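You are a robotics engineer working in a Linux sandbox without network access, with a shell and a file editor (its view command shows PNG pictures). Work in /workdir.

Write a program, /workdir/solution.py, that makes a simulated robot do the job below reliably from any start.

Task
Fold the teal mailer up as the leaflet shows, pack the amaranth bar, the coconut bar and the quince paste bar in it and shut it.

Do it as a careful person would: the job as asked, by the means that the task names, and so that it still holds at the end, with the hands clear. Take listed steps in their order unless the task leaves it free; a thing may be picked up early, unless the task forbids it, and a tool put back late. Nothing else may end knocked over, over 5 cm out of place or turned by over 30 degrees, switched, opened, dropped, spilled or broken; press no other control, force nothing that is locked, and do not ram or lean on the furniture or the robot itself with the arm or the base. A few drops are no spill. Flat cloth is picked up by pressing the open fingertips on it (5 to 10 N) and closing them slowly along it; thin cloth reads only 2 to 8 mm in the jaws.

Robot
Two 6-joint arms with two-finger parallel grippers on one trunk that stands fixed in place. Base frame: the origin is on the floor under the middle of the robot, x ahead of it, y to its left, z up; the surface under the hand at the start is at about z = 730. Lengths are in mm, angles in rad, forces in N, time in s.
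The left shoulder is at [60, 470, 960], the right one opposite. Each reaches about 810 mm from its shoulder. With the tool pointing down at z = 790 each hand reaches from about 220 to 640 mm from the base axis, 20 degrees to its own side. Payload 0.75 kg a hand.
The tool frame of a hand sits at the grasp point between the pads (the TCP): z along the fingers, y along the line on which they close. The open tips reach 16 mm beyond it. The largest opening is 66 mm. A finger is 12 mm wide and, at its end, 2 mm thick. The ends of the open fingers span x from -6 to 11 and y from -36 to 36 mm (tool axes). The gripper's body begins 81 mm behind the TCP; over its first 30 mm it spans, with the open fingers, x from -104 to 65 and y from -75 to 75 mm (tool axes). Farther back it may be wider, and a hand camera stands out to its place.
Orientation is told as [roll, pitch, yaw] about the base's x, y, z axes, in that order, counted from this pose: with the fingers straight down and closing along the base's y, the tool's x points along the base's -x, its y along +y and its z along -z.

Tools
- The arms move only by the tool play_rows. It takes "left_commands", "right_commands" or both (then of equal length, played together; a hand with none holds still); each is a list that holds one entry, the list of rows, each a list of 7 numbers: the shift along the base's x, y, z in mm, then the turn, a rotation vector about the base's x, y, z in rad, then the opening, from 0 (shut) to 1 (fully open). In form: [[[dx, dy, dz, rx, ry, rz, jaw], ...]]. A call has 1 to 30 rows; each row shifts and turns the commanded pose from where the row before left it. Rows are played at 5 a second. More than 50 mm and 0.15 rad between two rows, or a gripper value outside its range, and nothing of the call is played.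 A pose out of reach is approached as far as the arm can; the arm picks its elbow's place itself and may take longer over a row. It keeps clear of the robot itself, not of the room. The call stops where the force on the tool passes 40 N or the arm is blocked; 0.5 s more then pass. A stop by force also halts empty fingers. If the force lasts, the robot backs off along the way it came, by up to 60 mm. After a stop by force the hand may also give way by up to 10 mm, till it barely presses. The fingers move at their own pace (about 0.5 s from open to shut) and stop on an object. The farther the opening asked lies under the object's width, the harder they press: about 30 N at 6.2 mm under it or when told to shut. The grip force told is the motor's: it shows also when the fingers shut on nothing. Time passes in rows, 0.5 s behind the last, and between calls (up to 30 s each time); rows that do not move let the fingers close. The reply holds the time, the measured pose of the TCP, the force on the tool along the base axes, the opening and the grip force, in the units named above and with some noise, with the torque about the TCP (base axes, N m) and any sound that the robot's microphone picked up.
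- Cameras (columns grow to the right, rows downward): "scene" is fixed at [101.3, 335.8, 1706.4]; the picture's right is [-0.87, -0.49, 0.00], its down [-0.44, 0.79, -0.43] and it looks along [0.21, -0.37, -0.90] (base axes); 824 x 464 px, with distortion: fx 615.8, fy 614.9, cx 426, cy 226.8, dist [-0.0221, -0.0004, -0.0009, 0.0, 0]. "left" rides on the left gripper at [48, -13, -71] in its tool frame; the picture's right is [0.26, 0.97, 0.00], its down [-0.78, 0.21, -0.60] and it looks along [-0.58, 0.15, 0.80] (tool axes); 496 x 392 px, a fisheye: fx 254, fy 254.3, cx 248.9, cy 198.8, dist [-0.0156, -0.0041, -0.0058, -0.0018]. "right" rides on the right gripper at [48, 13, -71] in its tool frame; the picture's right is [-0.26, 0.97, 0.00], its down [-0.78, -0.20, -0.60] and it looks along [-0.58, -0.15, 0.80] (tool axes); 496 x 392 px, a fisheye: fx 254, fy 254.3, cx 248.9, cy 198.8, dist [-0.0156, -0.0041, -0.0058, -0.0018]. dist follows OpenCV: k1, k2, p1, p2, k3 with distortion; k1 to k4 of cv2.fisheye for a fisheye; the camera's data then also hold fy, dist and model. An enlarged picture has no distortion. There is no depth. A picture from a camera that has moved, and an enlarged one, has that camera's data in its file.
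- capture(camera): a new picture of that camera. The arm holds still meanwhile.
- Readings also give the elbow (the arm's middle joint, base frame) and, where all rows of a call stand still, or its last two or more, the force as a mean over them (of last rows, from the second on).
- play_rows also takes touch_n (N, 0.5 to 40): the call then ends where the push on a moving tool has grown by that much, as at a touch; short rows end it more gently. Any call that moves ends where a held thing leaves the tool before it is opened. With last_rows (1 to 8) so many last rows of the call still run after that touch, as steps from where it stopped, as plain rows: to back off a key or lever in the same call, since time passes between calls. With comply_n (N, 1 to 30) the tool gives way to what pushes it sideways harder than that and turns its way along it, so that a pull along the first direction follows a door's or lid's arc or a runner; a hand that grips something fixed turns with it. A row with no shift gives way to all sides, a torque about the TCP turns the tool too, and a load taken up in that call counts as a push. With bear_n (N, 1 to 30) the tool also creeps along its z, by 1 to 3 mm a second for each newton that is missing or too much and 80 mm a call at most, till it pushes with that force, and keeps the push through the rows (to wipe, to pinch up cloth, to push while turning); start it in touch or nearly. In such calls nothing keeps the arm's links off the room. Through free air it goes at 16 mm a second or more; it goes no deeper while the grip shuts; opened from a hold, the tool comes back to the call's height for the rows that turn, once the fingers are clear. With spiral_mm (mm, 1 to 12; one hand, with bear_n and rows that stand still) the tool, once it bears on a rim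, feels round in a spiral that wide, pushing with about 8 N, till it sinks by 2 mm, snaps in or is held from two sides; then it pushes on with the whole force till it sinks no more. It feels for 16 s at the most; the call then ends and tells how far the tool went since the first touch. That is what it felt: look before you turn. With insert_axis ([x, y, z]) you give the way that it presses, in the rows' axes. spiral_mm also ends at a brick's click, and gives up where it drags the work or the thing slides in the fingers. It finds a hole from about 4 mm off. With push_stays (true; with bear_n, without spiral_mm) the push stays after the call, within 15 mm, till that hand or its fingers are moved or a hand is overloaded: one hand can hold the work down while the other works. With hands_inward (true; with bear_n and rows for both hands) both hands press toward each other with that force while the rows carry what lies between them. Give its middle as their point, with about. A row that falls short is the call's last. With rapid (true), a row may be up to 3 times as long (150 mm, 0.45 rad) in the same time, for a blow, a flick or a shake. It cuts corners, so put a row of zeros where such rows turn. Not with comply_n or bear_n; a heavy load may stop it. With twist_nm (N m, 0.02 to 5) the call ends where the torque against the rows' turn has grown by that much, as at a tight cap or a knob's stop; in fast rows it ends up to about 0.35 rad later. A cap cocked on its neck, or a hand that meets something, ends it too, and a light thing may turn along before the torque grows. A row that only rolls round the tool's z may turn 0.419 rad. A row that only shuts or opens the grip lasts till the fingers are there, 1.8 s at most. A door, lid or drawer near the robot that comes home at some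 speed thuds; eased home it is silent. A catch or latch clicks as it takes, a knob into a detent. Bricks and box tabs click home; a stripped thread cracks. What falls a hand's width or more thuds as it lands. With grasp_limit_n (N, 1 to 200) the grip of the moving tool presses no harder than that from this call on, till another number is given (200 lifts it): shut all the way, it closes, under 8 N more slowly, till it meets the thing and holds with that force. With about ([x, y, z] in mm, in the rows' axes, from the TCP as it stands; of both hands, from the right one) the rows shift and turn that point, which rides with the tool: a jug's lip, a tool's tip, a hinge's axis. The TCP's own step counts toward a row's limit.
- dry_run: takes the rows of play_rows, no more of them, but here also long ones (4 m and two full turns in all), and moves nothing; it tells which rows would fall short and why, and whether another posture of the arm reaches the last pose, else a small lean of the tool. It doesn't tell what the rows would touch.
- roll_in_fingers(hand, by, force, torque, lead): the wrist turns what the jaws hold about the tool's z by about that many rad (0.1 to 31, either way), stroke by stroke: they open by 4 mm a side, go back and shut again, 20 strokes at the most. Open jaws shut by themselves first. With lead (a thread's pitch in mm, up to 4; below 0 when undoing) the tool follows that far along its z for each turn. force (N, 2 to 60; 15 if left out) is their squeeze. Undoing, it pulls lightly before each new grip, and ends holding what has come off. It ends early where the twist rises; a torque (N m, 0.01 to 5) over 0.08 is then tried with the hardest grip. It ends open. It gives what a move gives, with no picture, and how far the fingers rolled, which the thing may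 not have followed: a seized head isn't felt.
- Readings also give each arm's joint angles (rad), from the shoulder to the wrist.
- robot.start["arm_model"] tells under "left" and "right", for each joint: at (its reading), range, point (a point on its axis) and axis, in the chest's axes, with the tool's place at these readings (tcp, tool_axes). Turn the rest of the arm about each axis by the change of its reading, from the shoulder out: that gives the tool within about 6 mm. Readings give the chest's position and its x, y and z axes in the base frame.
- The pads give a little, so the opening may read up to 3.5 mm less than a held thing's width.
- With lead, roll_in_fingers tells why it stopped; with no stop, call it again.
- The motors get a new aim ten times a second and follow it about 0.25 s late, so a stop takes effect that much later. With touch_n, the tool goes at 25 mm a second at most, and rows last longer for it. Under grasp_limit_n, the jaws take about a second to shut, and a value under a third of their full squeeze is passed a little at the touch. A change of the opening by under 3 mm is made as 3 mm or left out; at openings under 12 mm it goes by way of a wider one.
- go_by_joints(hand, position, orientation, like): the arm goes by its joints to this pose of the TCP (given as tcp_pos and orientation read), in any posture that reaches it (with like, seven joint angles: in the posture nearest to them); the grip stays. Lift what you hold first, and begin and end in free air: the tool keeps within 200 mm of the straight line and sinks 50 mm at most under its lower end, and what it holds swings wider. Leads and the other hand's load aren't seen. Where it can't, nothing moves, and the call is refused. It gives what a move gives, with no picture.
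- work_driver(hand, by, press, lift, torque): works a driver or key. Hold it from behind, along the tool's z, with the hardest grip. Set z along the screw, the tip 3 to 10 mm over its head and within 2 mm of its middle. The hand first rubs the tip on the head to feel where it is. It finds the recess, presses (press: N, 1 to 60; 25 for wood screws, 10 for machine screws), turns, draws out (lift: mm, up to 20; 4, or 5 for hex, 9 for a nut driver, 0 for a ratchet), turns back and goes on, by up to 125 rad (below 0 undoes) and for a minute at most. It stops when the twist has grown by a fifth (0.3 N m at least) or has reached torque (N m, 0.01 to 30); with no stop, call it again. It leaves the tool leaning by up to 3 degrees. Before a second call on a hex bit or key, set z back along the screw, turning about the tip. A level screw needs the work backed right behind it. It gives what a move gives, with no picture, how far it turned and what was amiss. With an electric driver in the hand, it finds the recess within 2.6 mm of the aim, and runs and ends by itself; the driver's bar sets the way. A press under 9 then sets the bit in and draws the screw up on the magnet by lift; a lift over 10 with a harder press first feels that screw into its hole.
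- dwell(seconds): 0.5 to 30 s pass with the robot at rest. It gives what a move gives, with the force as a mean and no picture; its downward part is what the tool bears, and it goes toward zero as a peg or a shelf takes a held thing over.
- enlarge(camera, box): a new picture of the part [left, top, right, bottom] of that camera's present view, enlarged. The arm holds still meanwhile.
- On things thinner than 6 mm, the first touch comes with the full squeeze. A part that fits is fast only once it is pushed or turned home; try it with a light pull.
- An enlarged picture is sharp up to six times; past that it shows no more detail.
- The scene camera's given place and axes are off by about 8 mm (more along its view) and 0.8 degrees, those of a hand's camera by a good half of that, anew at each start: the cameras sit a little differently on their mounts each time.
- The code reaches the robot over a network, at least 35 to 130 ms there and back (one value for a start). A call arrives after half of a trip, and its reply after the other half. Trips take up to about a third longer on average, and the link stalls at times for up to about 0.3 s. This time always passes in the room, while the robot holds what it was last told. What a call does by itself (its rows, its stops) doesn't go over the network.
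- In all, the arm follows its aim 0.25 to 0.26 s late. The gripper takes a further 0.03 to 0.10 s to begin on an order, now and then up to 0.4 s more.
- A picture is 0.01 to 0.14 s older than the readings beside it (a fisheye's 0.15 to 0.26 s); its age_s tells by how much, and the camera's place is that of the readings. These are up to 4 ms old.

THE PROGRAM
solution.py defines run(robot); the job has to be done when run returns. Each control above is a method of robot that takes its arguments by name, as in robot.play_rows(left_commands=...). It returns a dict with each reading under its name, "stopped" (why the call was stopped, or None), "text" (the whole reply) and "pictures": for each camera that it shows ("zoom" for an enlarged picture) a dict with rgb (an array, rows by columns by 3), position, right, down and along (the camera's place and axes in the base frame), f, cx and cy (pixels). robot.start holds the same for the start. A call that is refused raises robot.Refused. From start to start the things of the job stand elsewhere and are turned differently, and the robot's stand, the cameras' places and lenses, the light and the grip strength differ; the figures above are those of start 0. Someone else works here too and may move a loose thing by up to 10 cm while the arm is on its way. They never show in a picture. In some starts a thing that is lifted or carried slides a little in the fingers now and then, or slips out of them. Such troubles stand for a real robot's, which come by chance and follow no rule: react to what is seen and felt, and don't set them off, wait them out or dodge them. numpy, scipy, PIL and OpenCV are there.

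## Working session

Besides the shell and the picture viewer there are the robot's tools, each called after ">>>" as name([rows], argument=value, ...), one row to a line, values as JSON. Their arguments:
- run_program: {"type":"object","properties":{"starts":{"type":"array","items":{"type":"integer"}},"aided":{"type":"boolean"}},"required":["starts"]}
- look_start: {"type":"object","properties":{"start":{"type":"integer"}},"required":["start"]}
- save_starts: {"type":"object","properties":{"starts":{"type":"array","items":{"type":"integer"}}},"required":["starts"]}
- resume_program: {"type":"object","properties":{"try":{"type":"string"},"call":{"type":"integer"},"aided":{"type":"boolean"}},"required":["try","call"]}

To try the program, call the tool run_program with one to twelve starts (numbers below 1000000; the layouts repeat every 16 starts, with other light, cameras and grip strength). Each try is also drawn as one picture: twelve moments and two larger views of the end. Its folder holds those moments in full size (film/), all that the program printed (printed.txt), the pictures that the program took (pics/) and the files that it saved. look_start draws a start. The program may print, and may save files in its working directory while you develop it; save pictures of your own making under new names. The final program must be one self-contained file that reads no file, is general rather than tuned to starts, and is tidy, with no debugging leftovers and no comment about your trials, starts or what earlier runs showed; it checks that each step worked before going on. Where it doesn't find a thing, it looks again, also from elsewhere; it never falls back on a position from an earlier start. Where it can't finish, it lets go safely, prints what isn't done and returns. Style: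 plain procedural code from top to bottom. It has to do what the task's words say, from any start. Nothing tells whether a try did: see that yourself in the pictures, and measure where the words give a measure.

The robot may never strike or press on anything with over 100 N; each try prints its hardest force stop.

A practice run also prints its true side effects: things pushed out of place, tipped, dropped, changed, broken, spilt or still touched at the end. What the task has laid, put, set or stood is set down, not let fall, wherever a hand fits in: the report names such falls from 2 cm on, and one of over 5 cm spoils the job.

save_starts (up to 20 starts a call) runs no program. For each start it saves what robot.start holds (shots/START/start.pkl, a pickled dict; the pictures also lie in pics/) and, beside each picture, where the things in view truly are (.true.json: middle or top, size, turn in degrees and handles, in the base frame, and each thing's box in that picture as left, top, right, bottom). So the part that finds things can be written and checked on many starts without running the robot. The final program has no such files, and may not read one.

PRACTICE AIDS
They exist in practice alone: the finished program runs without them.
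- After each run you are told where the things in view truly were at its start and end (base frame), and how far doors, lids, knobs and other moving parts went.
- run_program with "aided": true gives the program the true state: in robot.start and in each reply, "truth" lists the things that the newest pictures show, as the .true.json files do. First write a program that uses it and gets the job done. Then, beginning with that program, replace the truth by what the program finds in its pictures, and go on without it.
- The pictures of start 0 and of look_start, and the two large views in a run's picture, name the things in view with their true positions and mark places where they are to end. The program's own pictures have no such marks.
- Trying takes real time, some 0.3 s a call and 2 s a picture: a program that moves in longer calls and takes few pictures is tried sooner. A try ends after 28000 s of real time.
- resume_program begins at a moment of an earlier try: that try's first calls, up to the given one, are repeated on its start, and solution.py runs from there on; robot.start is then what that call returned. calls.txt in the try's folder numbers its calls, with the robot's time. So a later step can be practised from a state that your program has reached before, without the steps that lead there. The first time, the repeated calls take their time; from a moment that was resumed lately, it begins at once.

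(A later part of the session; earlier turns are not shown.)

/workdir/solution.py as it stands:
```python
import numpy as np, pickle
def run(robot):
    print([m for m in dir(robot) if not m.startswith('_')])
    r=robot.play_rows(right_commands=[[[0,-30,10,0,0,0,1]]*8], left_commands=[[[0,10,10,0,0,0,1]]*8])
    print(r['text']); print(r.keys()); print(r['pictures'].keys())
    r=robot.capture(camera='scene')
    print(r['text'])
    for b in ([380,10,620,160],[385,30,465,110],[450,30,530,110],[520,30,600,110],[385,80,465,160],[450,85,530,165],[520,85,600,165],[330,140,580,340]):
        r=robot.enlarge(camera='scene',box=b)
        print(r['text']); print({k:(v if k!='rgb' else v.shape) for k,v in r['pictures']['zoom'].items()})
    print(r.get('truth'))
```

View /tmp/a.png

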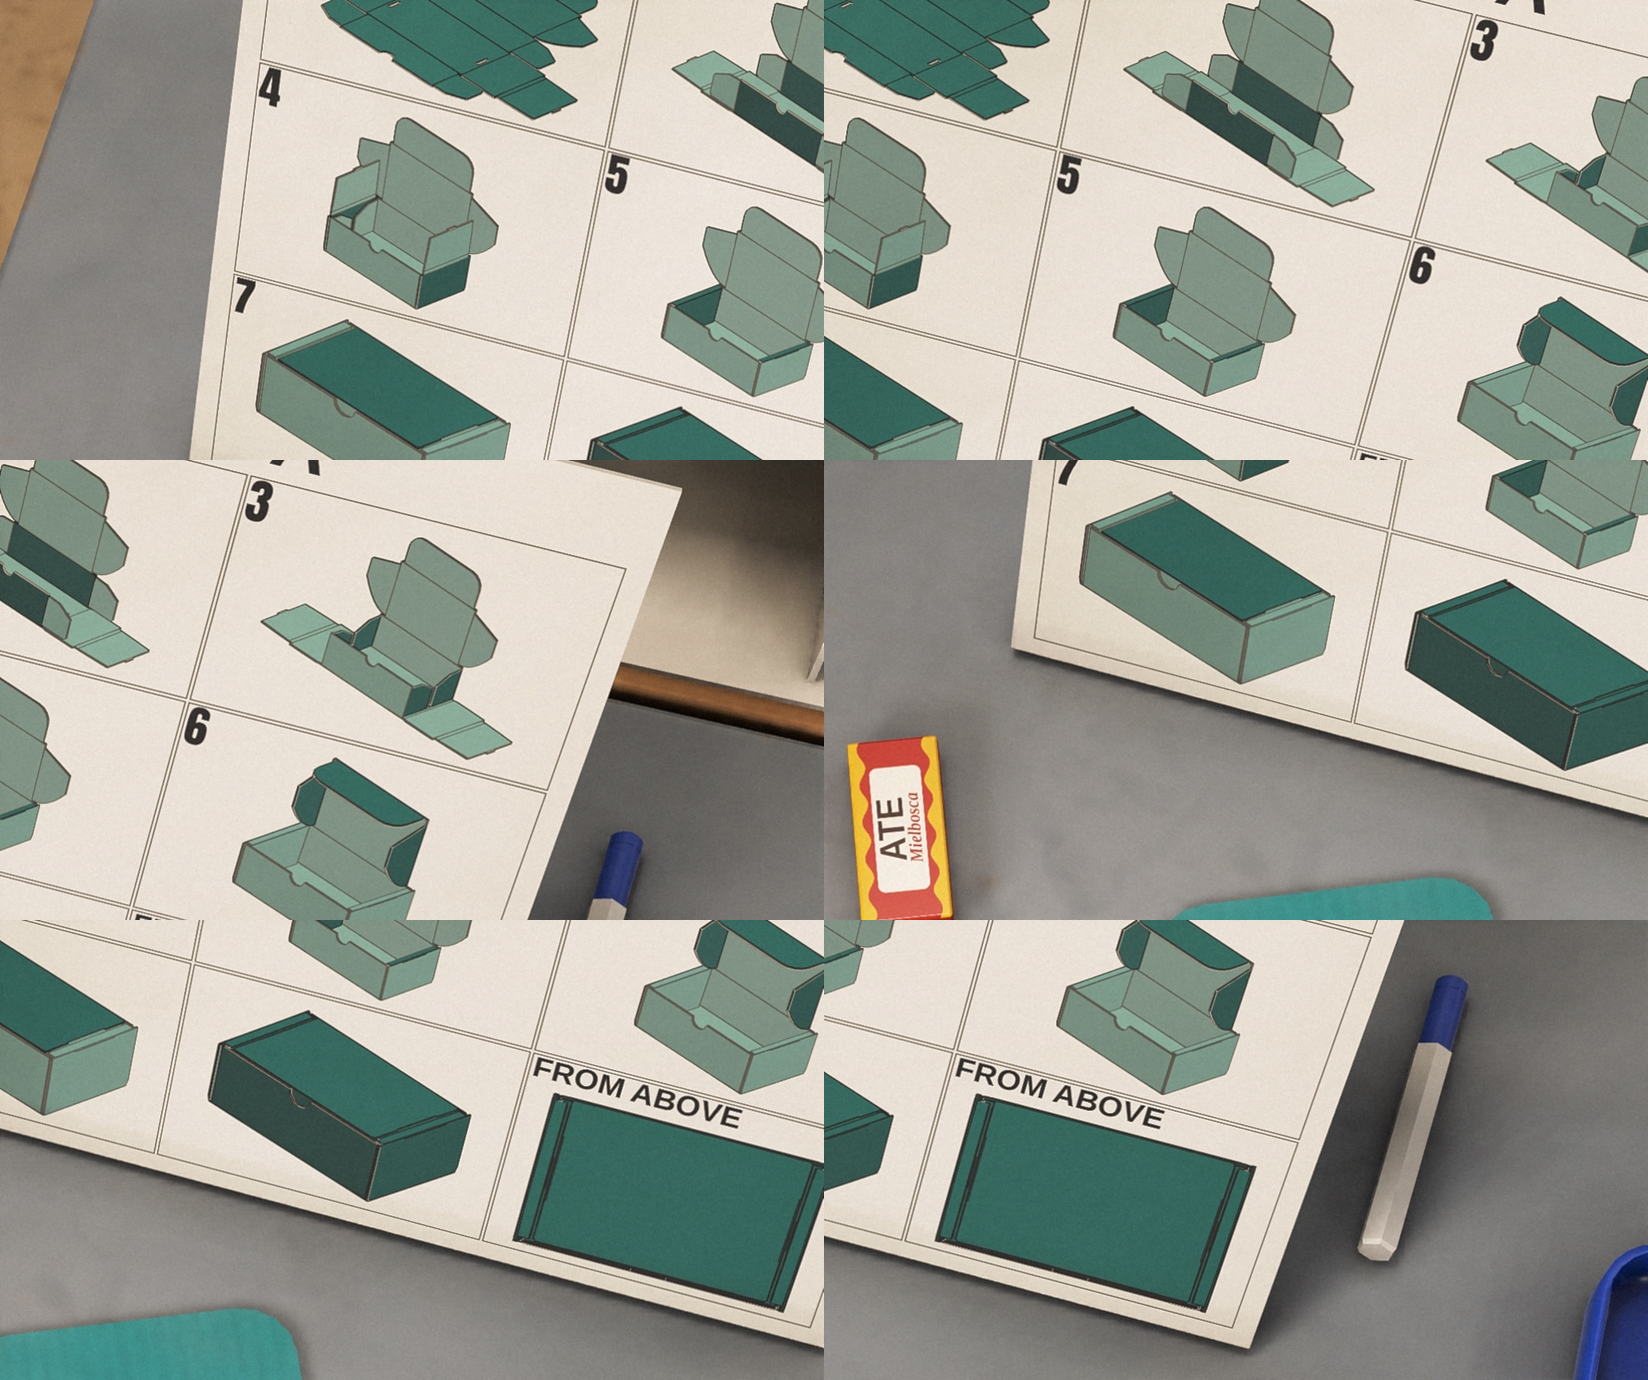

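View /workdir/runs/002_start3/pics/010_zoom.png

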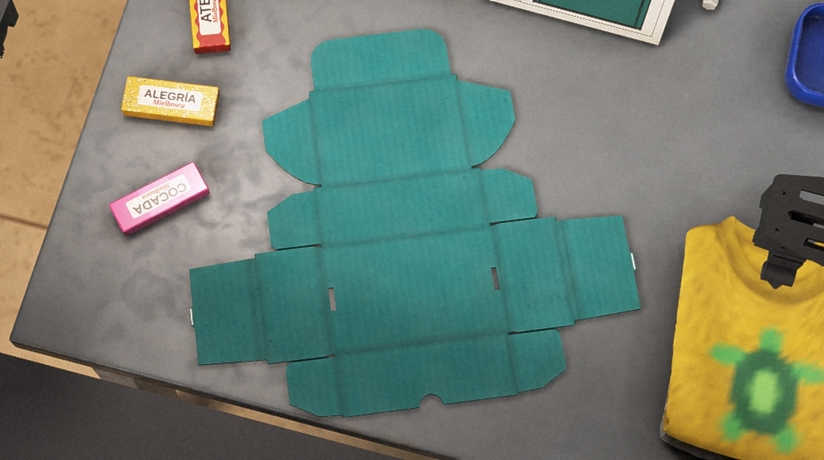

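```bash
cd /workdir; cat > geo.py <<'E'
import json,glob,numpy as np,collections
acc=collections.defaultdict(list)
for s in range(16):
    d={}
    for f in glob.glob(f'shots/{s}/pics/*.true.json'):
        for t in json.load(open(f))['things']: d[t['name']]=t
    m=d['teal mailer']; c=np.array(m['centre'][:2]); 
    a=np.radians(m['yaw'])
    # refine yaw from far parts
    if 'teal mailer tuck flap' in d:
        v=np.array(d['teal mailer tuck flap']['centre'][:2])-c; a=np.arctan2(v[1],v[0])-np.pi/2
    R=np.array([[np.cos(a),np.sin(a)],[-np.sin(a),np.cos(a)]])
    for k,t in d.items():
        if 'moves' in t:
            acc[k].append(np.r_[R@(np.array(t['pivot'][:2])-c),R@(np.array(t['centre'][:2])-c),R@(np.array(t['handles'][0][:2])-c) if 'handles' in t else [0,0]])
for k,v in sorted(acc.items()):
    v=np.array(v); print(k[12:],len(v),v.mean(0).round(1),v.std(0).max().round(2))
import pickle
for s in range(16):
    d=pickle.load(open(f'shots/{s}/start.pkl','rb')); p=d['pictures']['scene']
    print(s,d['left_tcp_pos'],d['right_tcp_pos'],p['position'],p['along'].round(2),p['f'],p['rgb'].shape,d['pictures']['left']['f'],d['pictures']['left']['rgb'].shape,d['chest position'])
E
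python3 geo.py; python3 -c "
from PIL import Image
W=Image.new('RGB',(824*2,464*2))
for i,s in enumerate([4,5,6,7,12,13,14,15]):
    W.paste(Image.open(f'shots/{s}/pics/000_scene.png').resize((549,309)),((i%3)*549,(i//3)*309))
W.save(f'/tmp/a.png')
"
```

```text
back wall 15 [ 0.  51.5 -0.  81.2  0.   0. ] 0.48
front wall 14 [ -0.  -51.4   0.1 -80.6   0.    0. ] 0.71
left back ear 13 [ -80.    81.8 -102.5   79.5 -119.5   75.5] 0.56
left front ear 8 [ -79.9  -81.6 -102.4  -79.4 -119.7  -75.7] 0.77
left inner wall 7 [-1.491e+02 -1.000e-01 -1.780e+02 -3.000e-01 -1.993e+02 -3.000e-01] 0.98
left lid wing 6 [ -72.2  158.8  -93.6  160.5 -114.1  170.9] 0.69
left outer wall 12 [-8.340e+01  2.000e-01 -1.131e+02  1.000e-01  0.000e+00  0.000e+00] 0.5
left wall top 9 [-142.5   -0.2 -145.9   -0.     0.     0. ] 0.8
lid 10 [ -0.2 110.5  -0.  160.6   0.    0. ] 0.56
right back ear 15 [ 79.8  81.9 102.5  79.6 119.4  75.9] 0.63
right front ear 13 [ 79.8 -81.8 102.3 -79.6 119.5 -75.7] 0.71
right inner wall 11 [ 1.492e+02 -1.000e-01  1.779e+02 -0.000e+00  1.991e+02  0.000e+00] 0.75
right lid wing 8 [ 71.9 159.   93.5 160.7 113.9 171. ] 0.63
right outer wall 16 [8.330e+01 2.000e-01 1.132e+02 1.000e-01 0.000e+00 0.000e+00] 0.55
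right wall top 13 [1.422e+02 1.000e-01 1.459e+02 2.000e-01 0.000e+00 0.000e+00] 0.77
tuck flap 4 [ 0.000e+00  2.099e+02  0.000e+00  2.362e+02 -1.000e-01  2.541e+02] 0.34
0 [448.5, 351.1, 978.7] [349.7, -54.4, 979.2] [ 101.3  335.8 1706.4] [ 0.21 -0.37 -0.9 ] 615.8 (464, 824, 3) 254.0 (392, 496, 3) [0.1, 0.1, 960.0]
1 [280.7, 74.4, 1048.8] [427.8, -281.6, 1010.9] [ 188.7  -73.7 1693.2] [ 0.28 -0.01 -0.96] 548.5 (464, 824, 3) 254.0 (392, 496, 3) [0.1, 0.1, 960.0]
2 [393.7, 207.9, 956.7] [380.2, -174.0, 994.9] [ 284.8   27.7 1718. ] [ 0.16 -0.06 -0.98] 477.3 (464, 824, 3) 254.0 (392, 496, 3) [-0.0, 0.1, 960.0]
3 [312.4, 165.8, 1042.0] [319.9, -151.7, 1017.8] [   2.5 -130.8 1997.1] [ 0.32  0.09 -0.94] 615.8 (464, 824, 3) 254.0 (392, 496, 3) [-0.0, 0.1, 960.0]
4 [372.6, 190.7, 1013.4] [344.7, -77.8, 1016.2] [ 222.9   60.5 1700.2] [ 0.23 -0.05 -0.97] 475.2 (464, 824, 3) 254.0 (392, 496, 3) [0.2, -0.0, 960.0]
5 [398.4, 256.0, 985.7] [269.7, -105.4, 1063.8] [ 321.2   74.4 1714.2] [ 0.11 -0.13 -0.99] 533.6 (464, 824, 3) 254.0 (392, 496, 3) [0.1, -0.1, 959.9]
6 [353.0, 224.9, 1052.1] [337.3, -108.6, 1019.5] [ 106.2 -101.6 1665.3] [ 0.33  0.14 -0.93] 485.0 (464, 824, 3) 254.0 (392, 496, 3) [-0.1, 0.1, 959.8]
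7 [365.8, 202.4, 1040.7] [338.9, -103.0, 1034.1] [  65.7  -98.4 1638.5] [ 0.36  0.12 -0.93] 477.3 (464, 824, 3) 254.0 (392, 496, 3) [0.0, 0.0, 959.9]
8 [329.4, 130.9, 1055.7] [402.3, -112.3, 963.5] [  37.8  913.6 1495.9] [ 0.36 -0.74 -0.57] 615.8 (464, 824, 3) 254.0 (392, 496, 3) [-0.1, 0.0, 960.0]
9 [347.1, 70.6, 1039.7] [419.7, -303.0, 1021.3] [ 325.2  -82.3 1694.5] [ 0.11  0.03 -0.99] 427.3 (464, 824, 3) 254.0 (392, 496, 3) [0.0, 0.1, 959.9]
10 [359.3, 214.2, 986.7] [340.0, -98.0, 995.4] [ 301.  -271.3 1632.9] [ 0.19  0.26 -0.95] 489.7 (464, 824, 3) 254.0 (392, 496, 3) [0.1, -0.0, 960.0]
11 [406.9, 210.0, 965.5] [284.1, -59.6, 1063.1] [ 272.8   24.5 1705.3] [ 0.18  0.01 -0.98] 422.9 (464, 824, 3) 254.0 (392, 496, 3) [-0.1, 0.1, 959.9]
12 [318.1, 156.0, 1048.0] [327.5, -134.9, 1041.4] [  99.7  -44.6 1640.1] [ 0.29  0.09 -0.95] 477.5 (464, 824, 3) 254.0 (392, 496, 3) [0.0, -0.0, 960.0]
13 [324.0, 144.6, 1012.1] [405.8, -212.5, 962.1] [  11.3  -79.3 2017.3] [ 0.34  0.04 -0.94] 615.8 (464, 824, 3) 254.0 (392, 496, 3) [0.3, 0.0, 960.0]
14 [317.2, 158.7, 1059.6] [326.2, -137.3, 997.0] [ 294.7   -5.9 1753.2] [ 0.16  0.01 -0.99] 420.5 (464, 824, 3) 254.0 (392, 496, 3) [0.0, -0.1, 960.0]
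15 [361.8, 210.2, 1047.4] [289.2, -25.5, 1043.2] [ 101.5  325.7 2008.4] [ 0.2  -0.26 -0.94] 615.8 (464, 824, 3) 254.0 (392, 496, 3) [-0.1, -0.0, 960.0]
```

View /tmp/a.png

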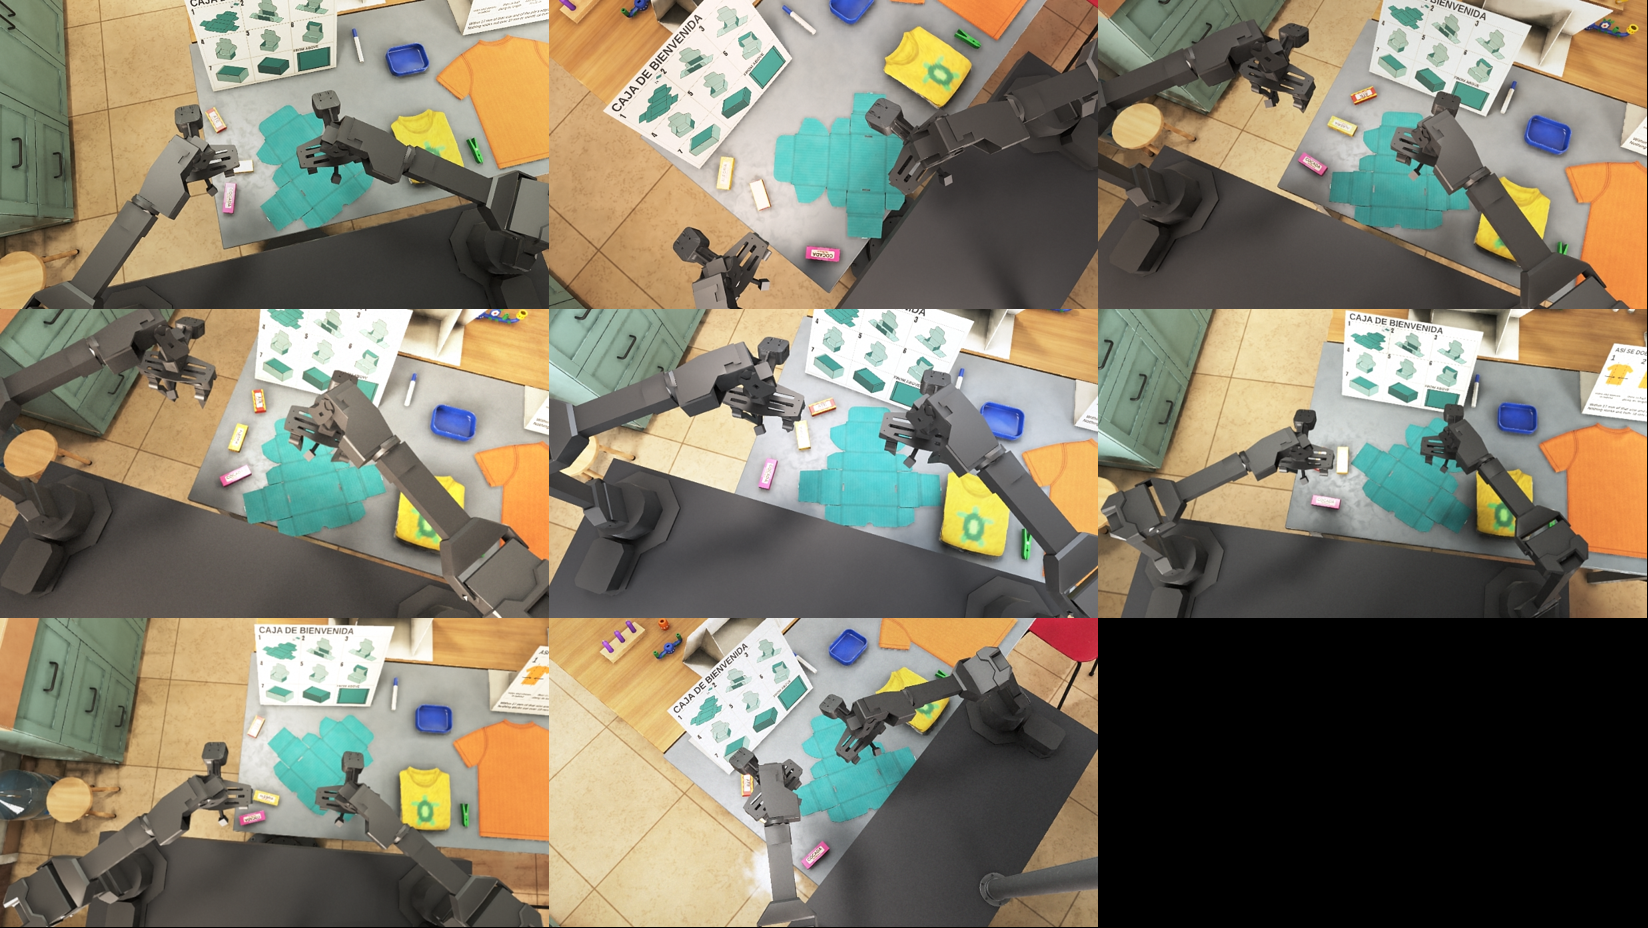

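```bash
mkdir -p /workdir/dev; cd /workdir; cat > dev/base.py <<'E'
import numpy as np, cv2, pickle
from scipy.spatial.transform import Rotation as Rot
R0=np.diag([-1.,1.,-1.])
def unit(v):
    v=np.asarray(v,float); return v/np.linalg.norm(v)
def rv(v): return Rot.from_rotvec(np.asarray(v,float)).as_matrix()
def logR(R): return Rot.from_matrix(R).as_rotvec()
def pose_of(r,h):
    return np.array(r[h+'_tcp_pos'],float), Rot.from_euler('xyz',r[h+'_orientation']).as_matrix()@R0
def frame(z,y):
    z=unit(z); y=np.asarray(y,float); y=unit(y-z*(y@z)); return np.column_stack([np.cross(y,z),y,z])
def cam_of(p):
    return np.array(p['position'],float), np.column_stack([p['right'],p['down'],p['along']]).astype(float)
def project(p,X,pose=None):
    t,R=pose if pose is not None else cam_of(p)
    q=(np.atleast_2d(X)-t)@R
    x,y=q[:,0]/q[:,2],q[:,1]/q[:,2]
    m=p.get('model'); fy=p.get('fy',p['f'])
    if m=='fisheye':
        r=np.hypot(q[:,0],q[:,1])+1e-9; th=np.arctan2(r,q[:,2]); k=p['dist']; t2=th*th
        d=th*(1+t2*(k[0]+t2*(k[1]+t2*(k[2]+t2*k[3])))); x,y=q[:,0]/r*d,q[:,1]/r*d
    elif m is not None:
        k=p['dist']; r2=x*x+y*y; g=1+r2*(k[0]+r2*(k[1]+r2*k[4]))
        x,y=x*g+2*k[2]*x*y+k[3]*(r2+2*x*x), y*g+k[2]*(r2+2*y*y)+2*k[3]*x*y
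    return np.column_stack([p['f']*x+p['cx'],fy*y+p['cy']])
class S: pass
def init(robot):
    S.robot=robot; S.r=robot.start; S.cmd={h:pose_of(robot.start,h) for h in('left','right')}
    S.jaw={h:robot.start[h+'_width']/66 for h in('left','right')}; S.jaw={h:min(1,max(0,v)) for h,v in S.jaw.items()}; S.log=[]; S.truth={}
    note(robot.start)
def note(r):
    for t in r.get('truth') or []: S.truth[t['name']]=t
def rows_to(p0,Ra,p1,Rb,j,n):
    d=(p1-p0)/n; w=logR(Rb@Ra.T)/n
    return [[*map(float,d),*map(float,w),float(j)]]*n
def play(rows,**kw):
    r=S.robot.play_rows(**{h+'_commands':[v] for h,v in rows.items()},**kw); S.r=r
    for h,v in rows.items():
        p,R=S.cmd[h]
        for q in v: p=p+q[:3]; R=rv(q[3:6])@R
        S.cmd[h]=(p,R); S.jaw[h]=v[-1][6]
    if r['stopped']:
        print('STOP',r['stopped'])
        for h in rows: S.cmd[h]=pose_of(r,h)
    S.log.append((dict(S.cmd),{k:v for k,v in r.items() if k not in('pictures','truth')}))
    return r
def go(h,p,R=None,j=None,step=30,turn=.12,**kw):
    p0,Ra=S.cmd[h]; p=np.array(p,float); R=Ra if R is None else R; j=S.jaw[h] if j is None else j
    n=max(1,int(np.ceil(max(np.linalg.norm(p-p0)/step,np.linalg.norm(logR(R@Ra.T))/turn))))
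    rows=rows_to(p0,Ra,p,R,j,n)
    for i in range(0,n,30):
        r=play({h:rows[i:i+30]},**kw)
        if r['stopped']: break
    return r
def st(h,tag=''):
    p,R=pose_of(S.r,h); c,Rc=S.cmd[h]
    print(tag,h,'p',p.round(1),'err',(p-c).round(1),np.degrees(logR(R@Rc.T)).round(1),'F',S.r[h+'_ft_force'],'w',S.r[h+'_width'])
def cap(c):
    r=S.robot.capture(camera=c); note(r); return r['pictures'][c]
def zoom(c,box):
    r=S.robot.enlarge(camera=c,box=[float(b) for b in box]); note(r); return r['pictures']['zoom']
def zoom_at(X,half):
    p=S.robot.start['pictures']['scene'] if 'scene' in S.robot.start.get('pictures',{}) else cap('scene')
    u=project(p,X)[0]; d=np.linalg.norm(np.array(X)-p['position']); a=half*p['f']/d; b=a*464/824
    return zoom('scene',[max(0,u[0]-a),max(0,u[1]-b),min(823,u[0]+a),min(463,u[1]+b)])
def save(name,o): pickle.dump(o,open(name,'wb'))
E
cat > dev/e1.py <<'E'
def run(robot):
    init(robot); pics=[]
    st('right'); st('left')
    go('right',[330,-420,1050]); st('right'); go('left',[300,300,1050]); st('left')
    m=S.truth['teal mailer']; a=np.radians(m['yaw']); M=rv([0,0,a]); c=np.array([*m['centre'][:2],732.])
    for q in ([-130,0],[0,0],[130,0],[-70,150],[70,150],[0,220],[-70,-80],[70,-80]):
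        pics.append(zoom_at(c+M@[*q,0],140))
    for p,R in (([380,-110,900],R0),([420,-110,830],R0),([420,-140,800],rv([0,0,.7])@R0),([400,-140,800],rv([.6,0,0])@R0),([400,-140,800],rv([1.2,0,0])@R0),([400,-140,850],rv([1.3,0,0])@rv([0,0,1.57])@R0)):
        go('right',p,R); st('right'); pics.append(cap('right')); pics.append(zoom_at(np.array(p)-R[:,2]*50,150))
    go('right',p,R,0); st('right'); pics.append(cap('right')); pics.append(zoom_at(np.array(p)-R[:,2]*50,150))
    go('right',[400,-140,800],rv([1.2,0,0])@R0,0); st('right'); pics.append(cap('right')); pics.append(zoom_at([400,-190,820],150))
    go('right',[330,-420,1050],R0)
    for p,R in (([380,30,900],R0),([380,-60,850],rv([-.6,0,0])@R0),([380,-100,790],rv([-.8,0,0])@rv([0,0,-1])@R0)):
        go('left',p,R); st('left'); pics.append(cap('left'))
    save('e1.pkl',(pics,S.log,S.truth))
E
cat dev/base.py dev/e1.py > solution.py
```

```text
(no output)
```

>>> run_program(starts=[3], aided=true)

```text
start 3: the program ran to its end; ended at 36 s after 41 calls; force stops 0; side effects: none; picture: runs/003_start3/film.png
truly, at the start (base frame, mm): teal mailer middle [349.0, -111.0, 731.0], turned -68.0 degrees; amaranth bar middle [469.0, 162.0, 738.0], turned -83.0 degrees; teal mailer inside top [352.0, -110.0, 733.0], turned -68.0 degrees; coconut bar middle [371.0, 143.0, 738.0], turned 134.0 degrees; quince paste bar middle [570.0, 154.0, 738.0], turned 21.0 degrees; teal mailer front wall middle [274.0, -142.0, 731.0], turned to 0.0 degrees (shut 90.0, open 0.0); teal mailer right front ear middle [314.0, -236.0, 731.0], turned to -0.0 degrees (shut 90.0, open 0.0); teal mailer right outer wall middle [391.0, -216.0, 731.0], turned to -0.0 degrees (shut 90.0, open 0.0); teal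 mailer back wall middle [424.0, -80.0, 731.0], turned to -0.0 degrees (shut 90.0, open 0.0); teal mailer right wall top middle [404.0, -246.0, 731.0], turned to -0.0 degrees (shut 90.0, open 0.0); teal mailer left front ear middle [236.0, -46.0, 731.0], turned to -0.0 degrees (shut 90.0, open 0.0); teal mailer left outer wall middle [306.0, -6.0, 731.0], turned to -0.0 degrees (shut 90.0, open 0.0); teal mailer right back ear middle [461.0, -176.0, 731.0], turned to 0.0 degrees (shut 90.0, open 0.0); teal mailer right inner wall middle [416.0, -276.0, 731.0], turned to -0.0 degrees (shut 90.0, open 0.0); teal mailer left inner wall middle [281.0, 54.0, 731.0], turned to -0.0 degrees (shut 90.0, open 0.0); teal mailer left wall top middle [293.0, 24.0, 731.0], turned to -0.0 degrees (shut 90.0, open 0.0)
truly, at the end (base frame, mm): teal mailer middle [349.0, -111.0, 731.0], turned -68.0 degrees; amaranth bar middle [469.0, 162.0, 738.0], turned -83.0 degrees; teal mailer inside top [352.0, -110.0, 733.0], turned -68.0 degrees; coconut bar middle [371.0, 143.0, 738.0], turned 134.0 degrees; quince paste bar middle [570.0, 154.0, 738.0], turned 21.0 degrees; teal mailer back wall middle [424.0, -80.0, 731.0], turned to -0.0 degrees (shut 90.0, open 0.0); teal mailer left back ear middle [383.0, 14.0, 731.0], turned to 0.0 degrees (shut 90.0, open 0.0); teal mailer right back ear middle [461.0, -176.0, 731.0], turned to 0.0 degrees (shut 90.0, open 0.0); teal mailer left outer wall middle [306.0, -6.0, 731.0], turned to -0.0 degrees (shut 90.0, open 0.0); teal mailer lid middle [497.0, -50.0, 731.0], turned to -0.0 degrees (shut 90.0, open 0.0); teal mailer front wall middle [274.0, -142.0, 731.0], turned to 0.0 degrees (shut 90.0, open 0.0); teal mailer right outer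 wall middle [391.0, -216.0, 731.0], turned to -0.0 degrees (shut 90.0, open 0.0); teal mailer left lid wing middle [462.0, 36.0, 731.0], turned to 0.0 degrees (shut 90.0, open 0.0); teal mailer left wall top middle [293.0, 24.0, 731.0], turned to -0.0 degrees (shut 90.0, open 0.0); teal mailer right lid wing middle [533.0, -137.0, 731.0], turned to 0.0 degrees (shut 90.0, open 0.0); teal mailer left front ear middle [236.0, -46.0, 731.0], turned to -0.0 degrees (shut 90.0, open 0.0)
truly, parts that move: teal mailer front wall turns from 90 (shut) to 0 (open) degrees: 0 at the start, 0 to 0 on the way, 0 at the end; teal mailer right front ear turns from 90 (shut) to 0 (open) degrees: -0 at the start, -0 to -0 on the way, -0 at the end; teal mailer right outer wall turns from 90 (shut) to 0 (open) degrees: -0 at the start, -0 to -0 on the way, -0 at the end; teal mailer back wall turns from 90 (shut) to 0 (open) degrees: -0 at the start, -0 to -0 on the way, -0 at the end; teal mailer right wall top turns from 90 (shut) to 0 (open) degrees: -0 at the start, -0 to -0 on the way, -0 at the end; teal mailer left front ear turns from 90 (shut) to 0 (open) degrees: -0 at the start, -0 to -0 on the way, -0 at the end; teal mailer left outer wall turns from 90 (shut) to 0 (open) degrees: -0 at the start, -0 to -0 on the way, -0 at the end; teal mailer right back ear turns from 90 (shut) to 0 (open) degrees: 0 at the start, 0 to 0 on the way, 0 at the end
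 right p [ 319.9 -151.7 1017.8] err [0. 0. 0.] [0. 0. 0.] F [0.4, -0.3, -0.2] w 65.9
 left p [ 312.4  165.8 1042. ] err [0. 0. 0.] [0. 0. 0.] F [-0.3, -0.2, -0.7] w 65.9
 right p [ 333.  -416.5 1051.1] err [3.  3.5 1.1] [0.5 0.3 0.1] F [5.7, 0.9, 1.6] w 65.9
 left p [ 302.7  297.  1048.7] err [ 2.7 -3.  -1.3] [ 0.2  0.3 -0. ] F [4.0, -3.1, 1.0] w 65.9
 right p [ 378.8 -114.8  901.2] err [-1.2 -4.8  1.2] [ 0.1  0.2 -0.1] F [-4.5, -5.3, -0.6] w 65.9
 right p [ 414.3 -112.7  831.8] err [-5.7 -2.7  1.8] [-0.1  0.3 -0.1] F [-4.0, -3.9, 0.5] w 65.9
 right p [ 416.9 -141.2  797.6] err [-3.1 -1.2 -2.4] [ 0.4  0.7 -0.1] F [1.1, 0.2, -1.0] w 65.9
 right p [ 393.8 -142.3  788.7] err [ -6.2  -2.3 -11.3] [-0.8  1.3  0.3] F [4.4, 3.4, -2.7] w 65.9
 right p [ 398.5 -139.5  804.9] err [-1.5  0.5  4.9] [ 0.2 -0.  -0.3] F [-0.4, -0.1, 1.4] w 65.9
 right p [ 393.8 -141.3  837.4] err [ -6.2  -1.3 -12.6] [-0.7  3.   0.8] F [1.0, 1.0, -3.0] w 65.9
 right p [ 394.1 -141.6  838.3] err [ -5.9  -1.6 -11.7] [-0.5  2.6  1. ] F [0.9, 0.1, -2.6] w 0.0
 right p [ 397.2 -143.   804.4] err [-2.8 -3.   4.4] [ 0.6  0.4 -0.7] F [-3.0, -2.3, 2.6] w 0.0
 left p [377.7  34.2 900. ] err [-2.3  4.2  0. ] [-0.2 -0.1  0.1] F [-5.2, 7.2, -1.7] w 65.9
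 left p [378.8 -58.8 854.8] err [-1.2  1.2  4.8] [ 0.1 -0.5  0. ] F [1.4, -1.9, 2.0] w 65.9
 left p [376.9 -95.1 787.8] err [-3.1  4.9 -2.2] [-0.   0.8 -0.3] F [-4.8, 5.3, 2.7] w 65.9
```

```bash
cd /workdir; ls runs/003_start3; cat > dev/mont.py <<'E'
import sys,glob,re
from PIL import Image, ImageDraw
# usage: mont.py run cols width pattern...
run=sorted(glob.glob(f'/workdir/runs/{sys.argv[1]}*'))[-1]; cols=int(sys.argv[2]); w=int(sys.argv[3])
fs=[]
for p in sys.argv[4:]: fs+=sorted(glob.glob(f'{run}/{p}'))
ims=[Image.open(f).convert('RGB') for f in fs]
ims=[i.resize((w,round(i.height*w/i.width)),Image.LANCZOS) for i in ims]
h=max(i.height for i in ims); rows=(len(ims)+cols-1)//cols
W=Image.new('RGB',(w*cols,h*rows))
for k,(i,f) in enumerate(zip(ims,fs)):
    ImageDraw.Draw(i).text((3,3),f.split('/')[-1][:-4],fill=(255,0,0),font_size=14); W.paste(i,(k%cols*w,k//cols*h))
W.save('/tmp/a.png'); print(len(fs),W.size)
E
ls runs/003_start3/pics/*.png | xargs -n1 basename | tr '\n' ' '; python3 dev/mont.py 003 2 824 'pics/02[2-9]_zoom.png' 'pics/03*_zoom.png'
```

```text
calls.txt
e1.pkl
film
film.png
pics
printed.txt
solution.py
000_left.png 000_right.png 000_scene.png 003_zoom.png 004_zoom.png 005_zoom.png 006_zoom.png 007_zoom.png 008_zoom.png 009_zoom.png 010_zoom.png 013_right.png 014_zoom.png 016_right.png 017_zoom.png 020_right.png 021_zoom.png 023_right.png 024_zoom.png 026_right.png 027_zoom.png 030_right.png 031_zoom.png 033_right.png 034_zoom.png 037_right.png 038_zoom.png 042_left.png 044_left.png 046_left.png 5 (1648, 1380)
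```

View /tmp/a.png

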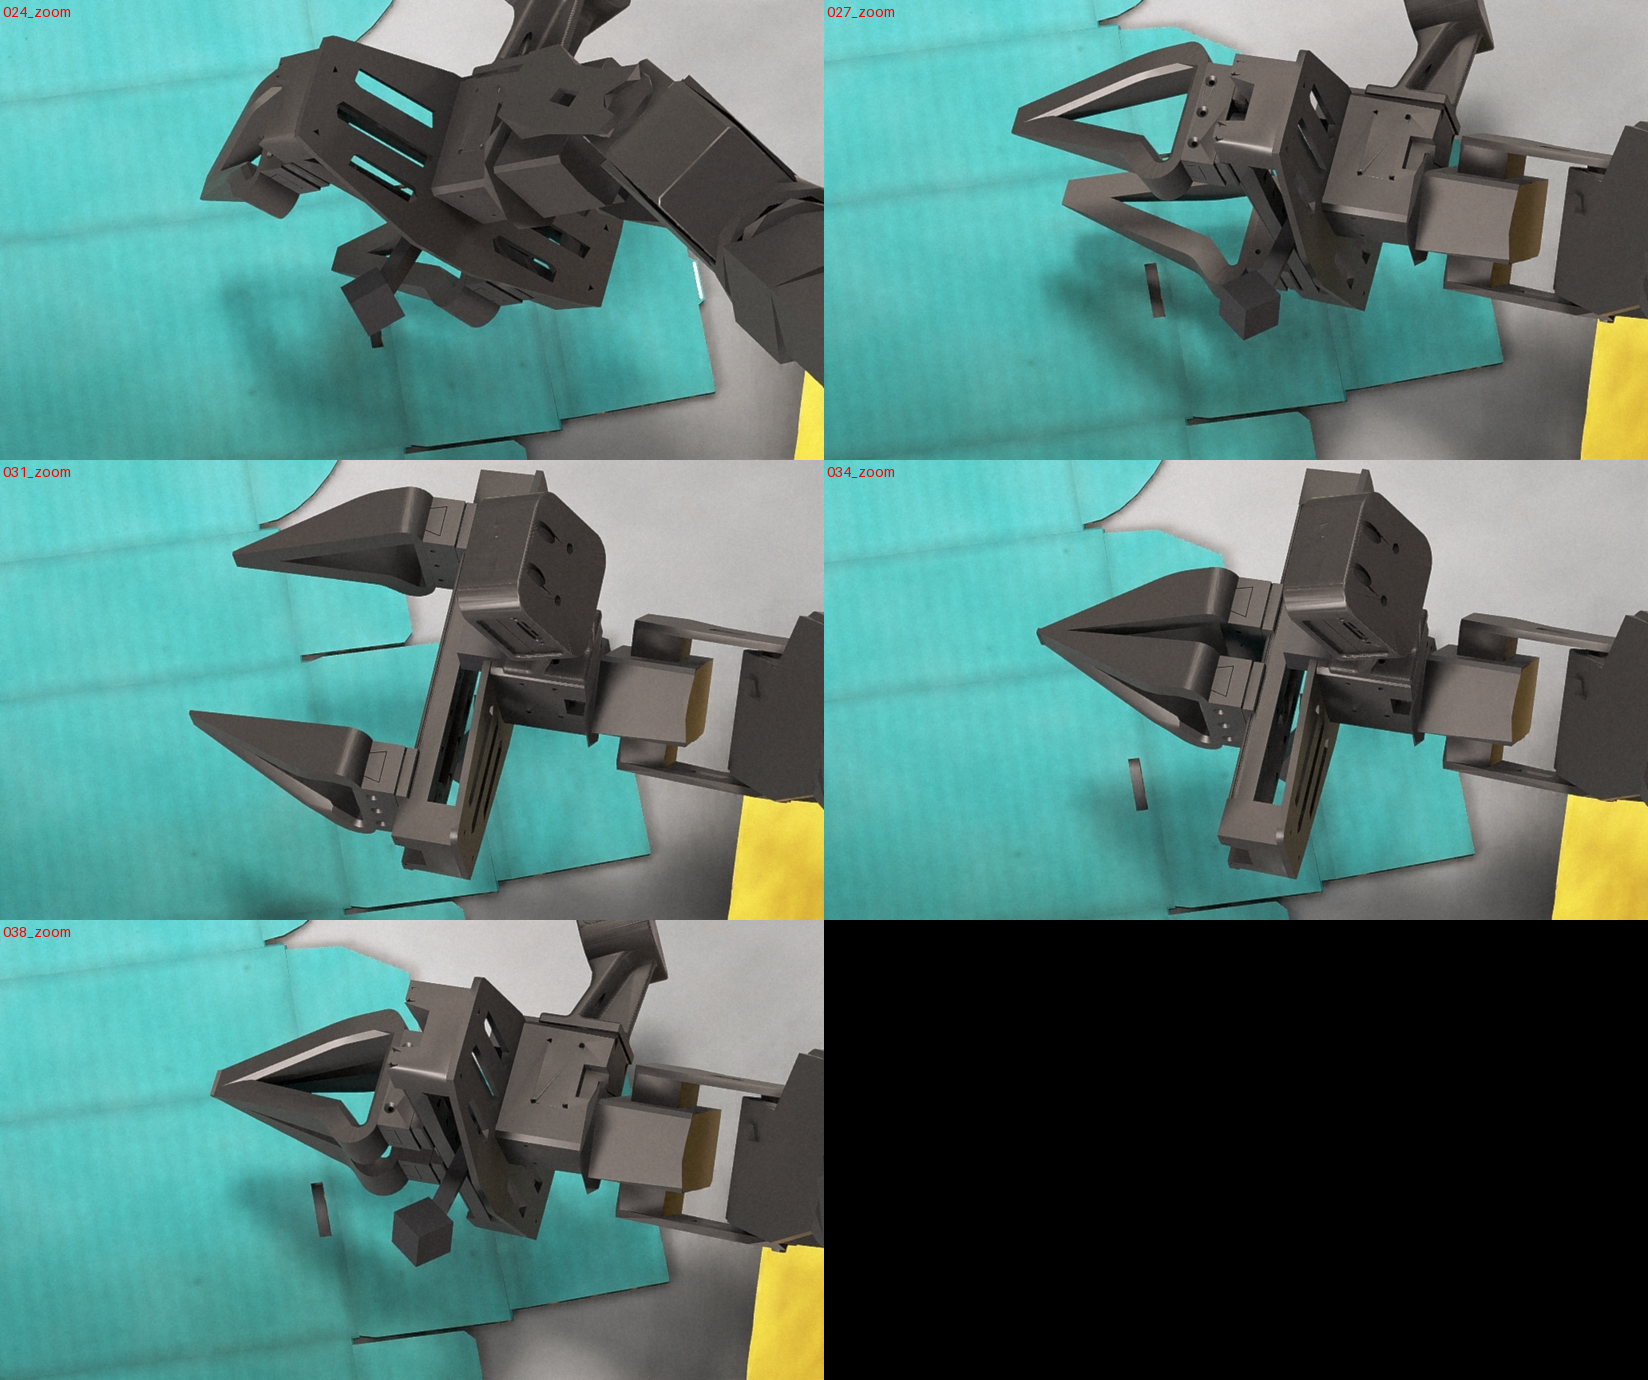

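```bash
cd /workdir; cat > dev/rect.py <<'E'
import sys; sys.path.insert(0,'/workdir/dev')
from base import *
pics,log,truth=pickle.load(open('runs/003_start3/e1.pkl','rb'))
m=truth['teal mailer']; a=np.radians(m['yaw']); M=rv([0,0,a]); c=np.array([*m['centre'][:2],732.5])
k=3
xs=np.arange(-230,230,1/k); ys=np.arange(280,-130,-1/k); X,Y=np.meshgrid(xs,ys)
P=c+np.column_stack([X.ravel(),Y.ravel(),0*X.ravel()])@M.T
acc=np.zeros((*X.shape,3)); w=np.zeros(X.shape)
for p in pics[:8]:
    u=project(p,P).astype(np.float32).reshape(*X.shape,2)
    im=cv2.remap(p['rgb'],u[...,0],u[...,1],cv2.INTER_LINEAR)
    ww=np.clip(np.minimum(np.minimum(u[...,0],822-u[...,0]),np.minimum(u[...,1],458-u[...,1])),0,40)
    acc+=im*ww[...,None]; w+=ww
im=(acc/np.maximum(w,1e-6)[...,None]).astype(np.uint8)
cv2.imwrite('dev/rect.png',im[...,::-1])
im=im.copy()
for x in range(-220,230,20):
    cv2.putText(im,str(x),((x+230)*k-12,12),0,.4,(255,0,0)); 
    for y in range(-120,280,20): cv2.circle(im,((x+230)*k,(280-y)*k),1,(255,0,0),-1)
for y in range(-120,280,20): cv2.putText(im,str(y),(0,(280-y)*k+4),0,.4,(255,0,0))
cv2.imwrite('/tmp/a.png',im[...,::-1])
E
python3 dev/rect.py
```

```text
(no output)
```

View /tmp/a.png

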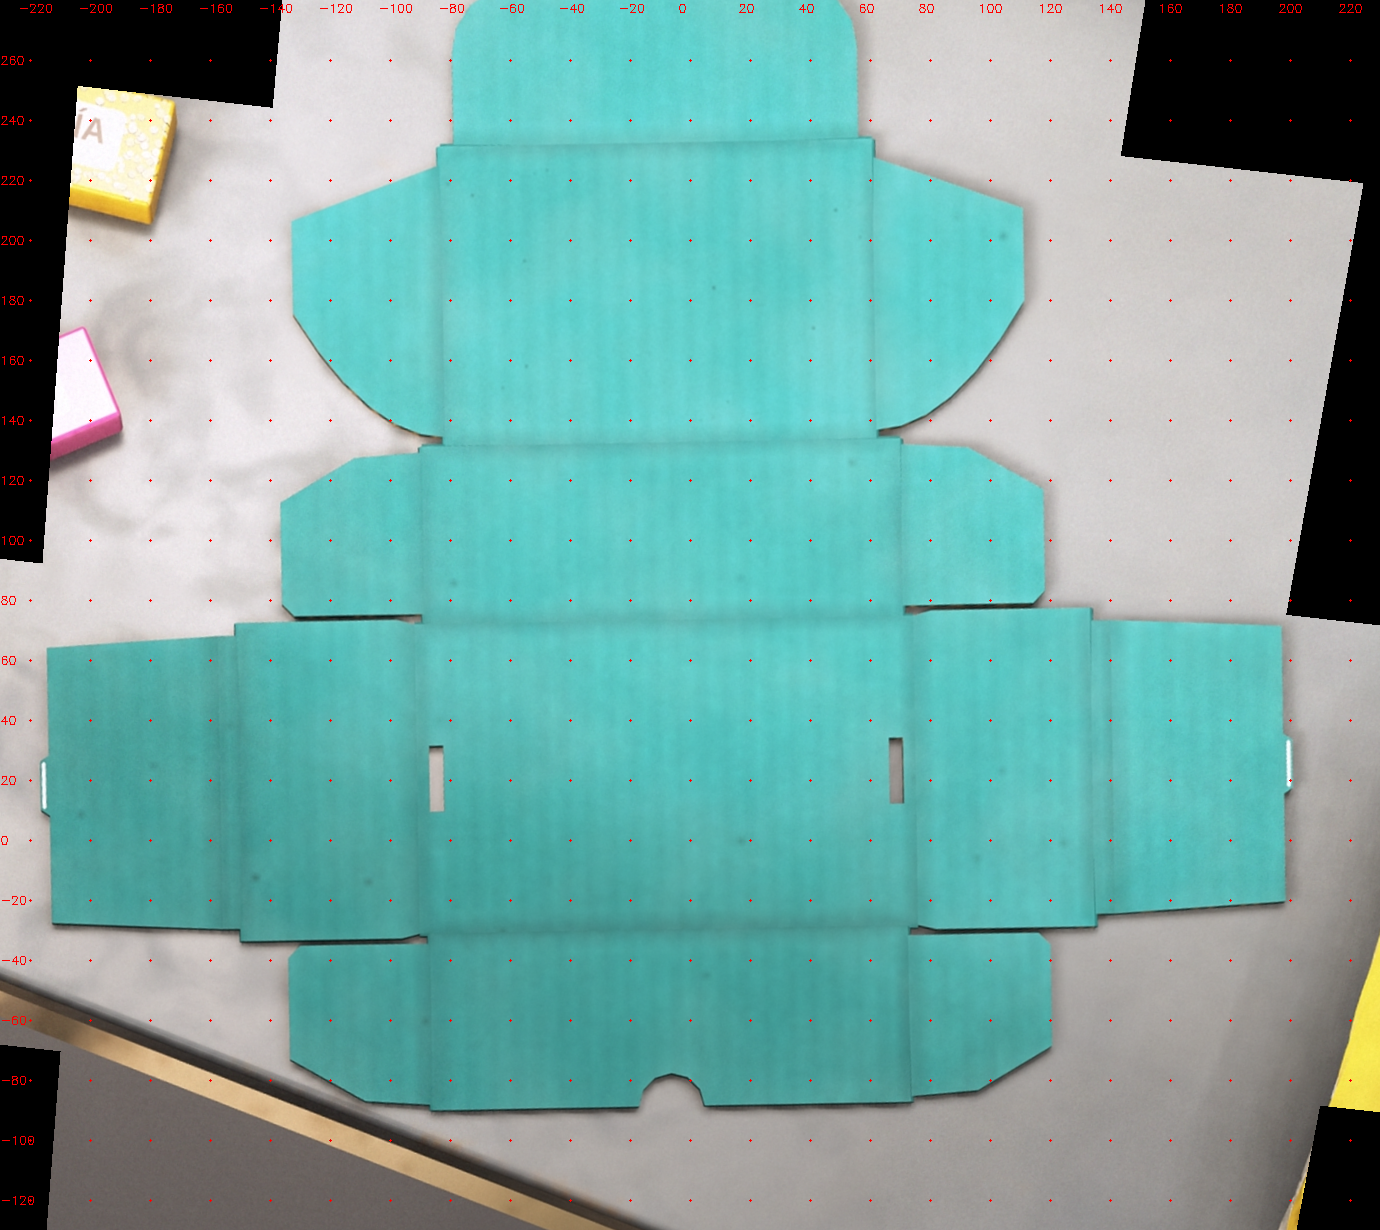

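```bash
cd /workdir; cat > dev/rect2.py <<'E'
import sys; sys.path.insert(0,'/workdir/dev')
from base import *
pics,log,truth=pickle.load(open('runs/003_start3/e1.pkl','rb'))
m=truth['teal mailer']; a=np.radians(m['yaw']); M=rv([0,0,a]); c=np.array([*m['centre'][:2],732.5])
c=c+M@[-7.9,21.85,0]; M=M@rv([0,0,np.radians(1.0)])
k=5
xs=np.arange(-230,230,1/k); ys=np.arange(280,-130,-1/k); X,Y=np.meshgrid(xs,ys)
P=c+np.column_stack([X.ravel(),Y.ravel()*1.004,0*X.ravel()])@M.T
acc=np.zeros((*X.shape,3),np.float32); w=np.zeros(X.shape,np.float32)
for p in pics[:8]:
    u=project(p,P).astype(np.float32).reshape(*X.shape,2)
    im=cv2.remap(p['rgb'],u[...,0],u[...,1],cv2.INTER_LINEAR)
    ww=np.clip(np.minimum(np.minimum(u[...,0],822-u[...,0]),np.minimum(u[...,1],458-u[...,1])),0,40)
    acc+=im*ww[...,None]; w+=ww
im=(acc/np.maximum(w,1e-6)[...,None]).astype(np.uint8)
f=im.astype(int); mask=((f[...,1]-f[...,0])>35).astype(np.uint8)
cs,_=cv2.findContours(mask,cv2.RETR_CCOMP,cv2.CHAIN_APPROX_NONE)
for cc in cs:
    if cv2.contourArea(cc)>500:
        ap=cv2.approxPolyDP(cc,2.5,True)[:,0]
        print([(round(float(x/k-230),1),round(float(280-y/k),1)) for x,y in ap])
E
python3 dev/rect2.py
```

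```text
[(-54.0, 261.4), (-60.6, 257.0), (-65.6, 249.8), (-67.4, 241.4), (-67.4, 211.6), (-68.0, 210.8), (-71.0, 210.8), (-73.0, 209.6), (-73.2, 203.8), (-121.4, 186.2), (-122.0, 185.0), (-121.8, 155.4), (-114.8, 144.2), (-105.4, 132.2), (-96.8, 123.8), (-85.4, 116.6), (-79.8, 114.4), (-73.4, 113.6), (-73.0, 111.6), (-79.4, 111.0), (-81.8, 108.2), (-102.2, 107.0), (-126.6, 93.0), (-127.2, 92.2), (-127.2, 59.0), (-122.4, 54.6), (-81.2, 54.8), (-80.8, 52.6), (-84.4, 51.6), (-90.4, 53.2), (-142.6, 52.8), (-143.6, 48.6), (-205.6, 45.6), (-205.8, 10.2), (-208.4, 8.0), (-208.4, 7.4), (-207.4, 7.8), (-206.8, 7.0), (-206.8, -7.0), (-207.4, -7.6), (-208.6, -7.2), (-208.4, -8.2), (-205.8, -10.2), (-205.6, -45.2), (-201.6, -46.0), (-143.8, -48.6), (-142.6, -52.8), (-88.8, -52.8), (-84.6, -51.6), (-81.2, -52.2), (-80.6, -54.0), (-81.4, -54.8), (-123.4, -54.8), (-127.2, -59.4), (-127.0, -92.2), (-102.2, -106.6), (-81.6, -108.0), (-80.4, -110.0), (-72.4, -110.2), (-11.8, -110.0), (-9.4, -104.2), (-6.0, -100.8), (-1.0, -99.2), (4.4, -100.2), (9.2, -104.6), (11.0, -110.0), (79.8, -109.8), (81.4, -107.8), (101.2, -106.6), (126.6, -92.2), (126.8, -58.4), (122.4, -54.4), (80.6, -54.6), (80.2, -52.8), (80.8, -52.2), (84.2, -51.6), (88.8, -52.8), (142.2, -52.8), (143.4, -48.6), (205.2, -45.4), (205.6, -10.4), (208.6, -7.2), (208.6, 7.8), (205.6, 10.8), (205.6, 45.8), (143.4, 48.8), (142.8, 52.4), (141.2, 53.2), (88.8, 53.2), (84.0, 51.6), (80.4, 52.8), (80.8, 54.6), (82.8, 55.0), (123.0, 54.8), (127.2, 59.4), (127.2, 92.2), (126.4, 93.2), (102.4, 107.0), (81.2, 108.4), (79.4, 111.0), (73.2, 111.2), (72.6, 112.2), (73.6, 113.6), (80.0, 114.4), (86.0, 116.8), (96.4, 123.4), (106.2, 133.0), (113.2, 141.8), (122.0, 155.8), (121.8, 186.0), (73.0, 204.0), (72.8, 209.8), (71.6, 210.8), (67.8, 211.0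), (67.4, 211.8), (67.6, 241.4), (66.2, 249.0), (61.4, 256.6), (54.4, 261.4), (46.0, 263.2), (-45.4, 263.2)]
[(207.2, 7.8), (208.2, 7.2), (208.2, -6.2), (207.4, -7.4), (206.6, -6.6), (206.6, 6.2)]
[(75.4, 11.0), (79.0, 10.4), (79.0, -8.0), (78.4, -10.8), (74.2, -10.4), (74.2, 10.0)]
[(-78.2, 11.0), (-75.2, 11.0), (-74.2, 10.0), (-74.2, -10.2), (-75.2, -11.0), (-78.6, -11.0), (-79.2, -10.4), (-79.2, 10.0)]
```

```bash
cd /workdir; python3 dev/mont.py 003 4 412 'pics/0[1-4]*_right.png' 'pics/04*_left.png'
```

```text
11 (1648, 978)
```

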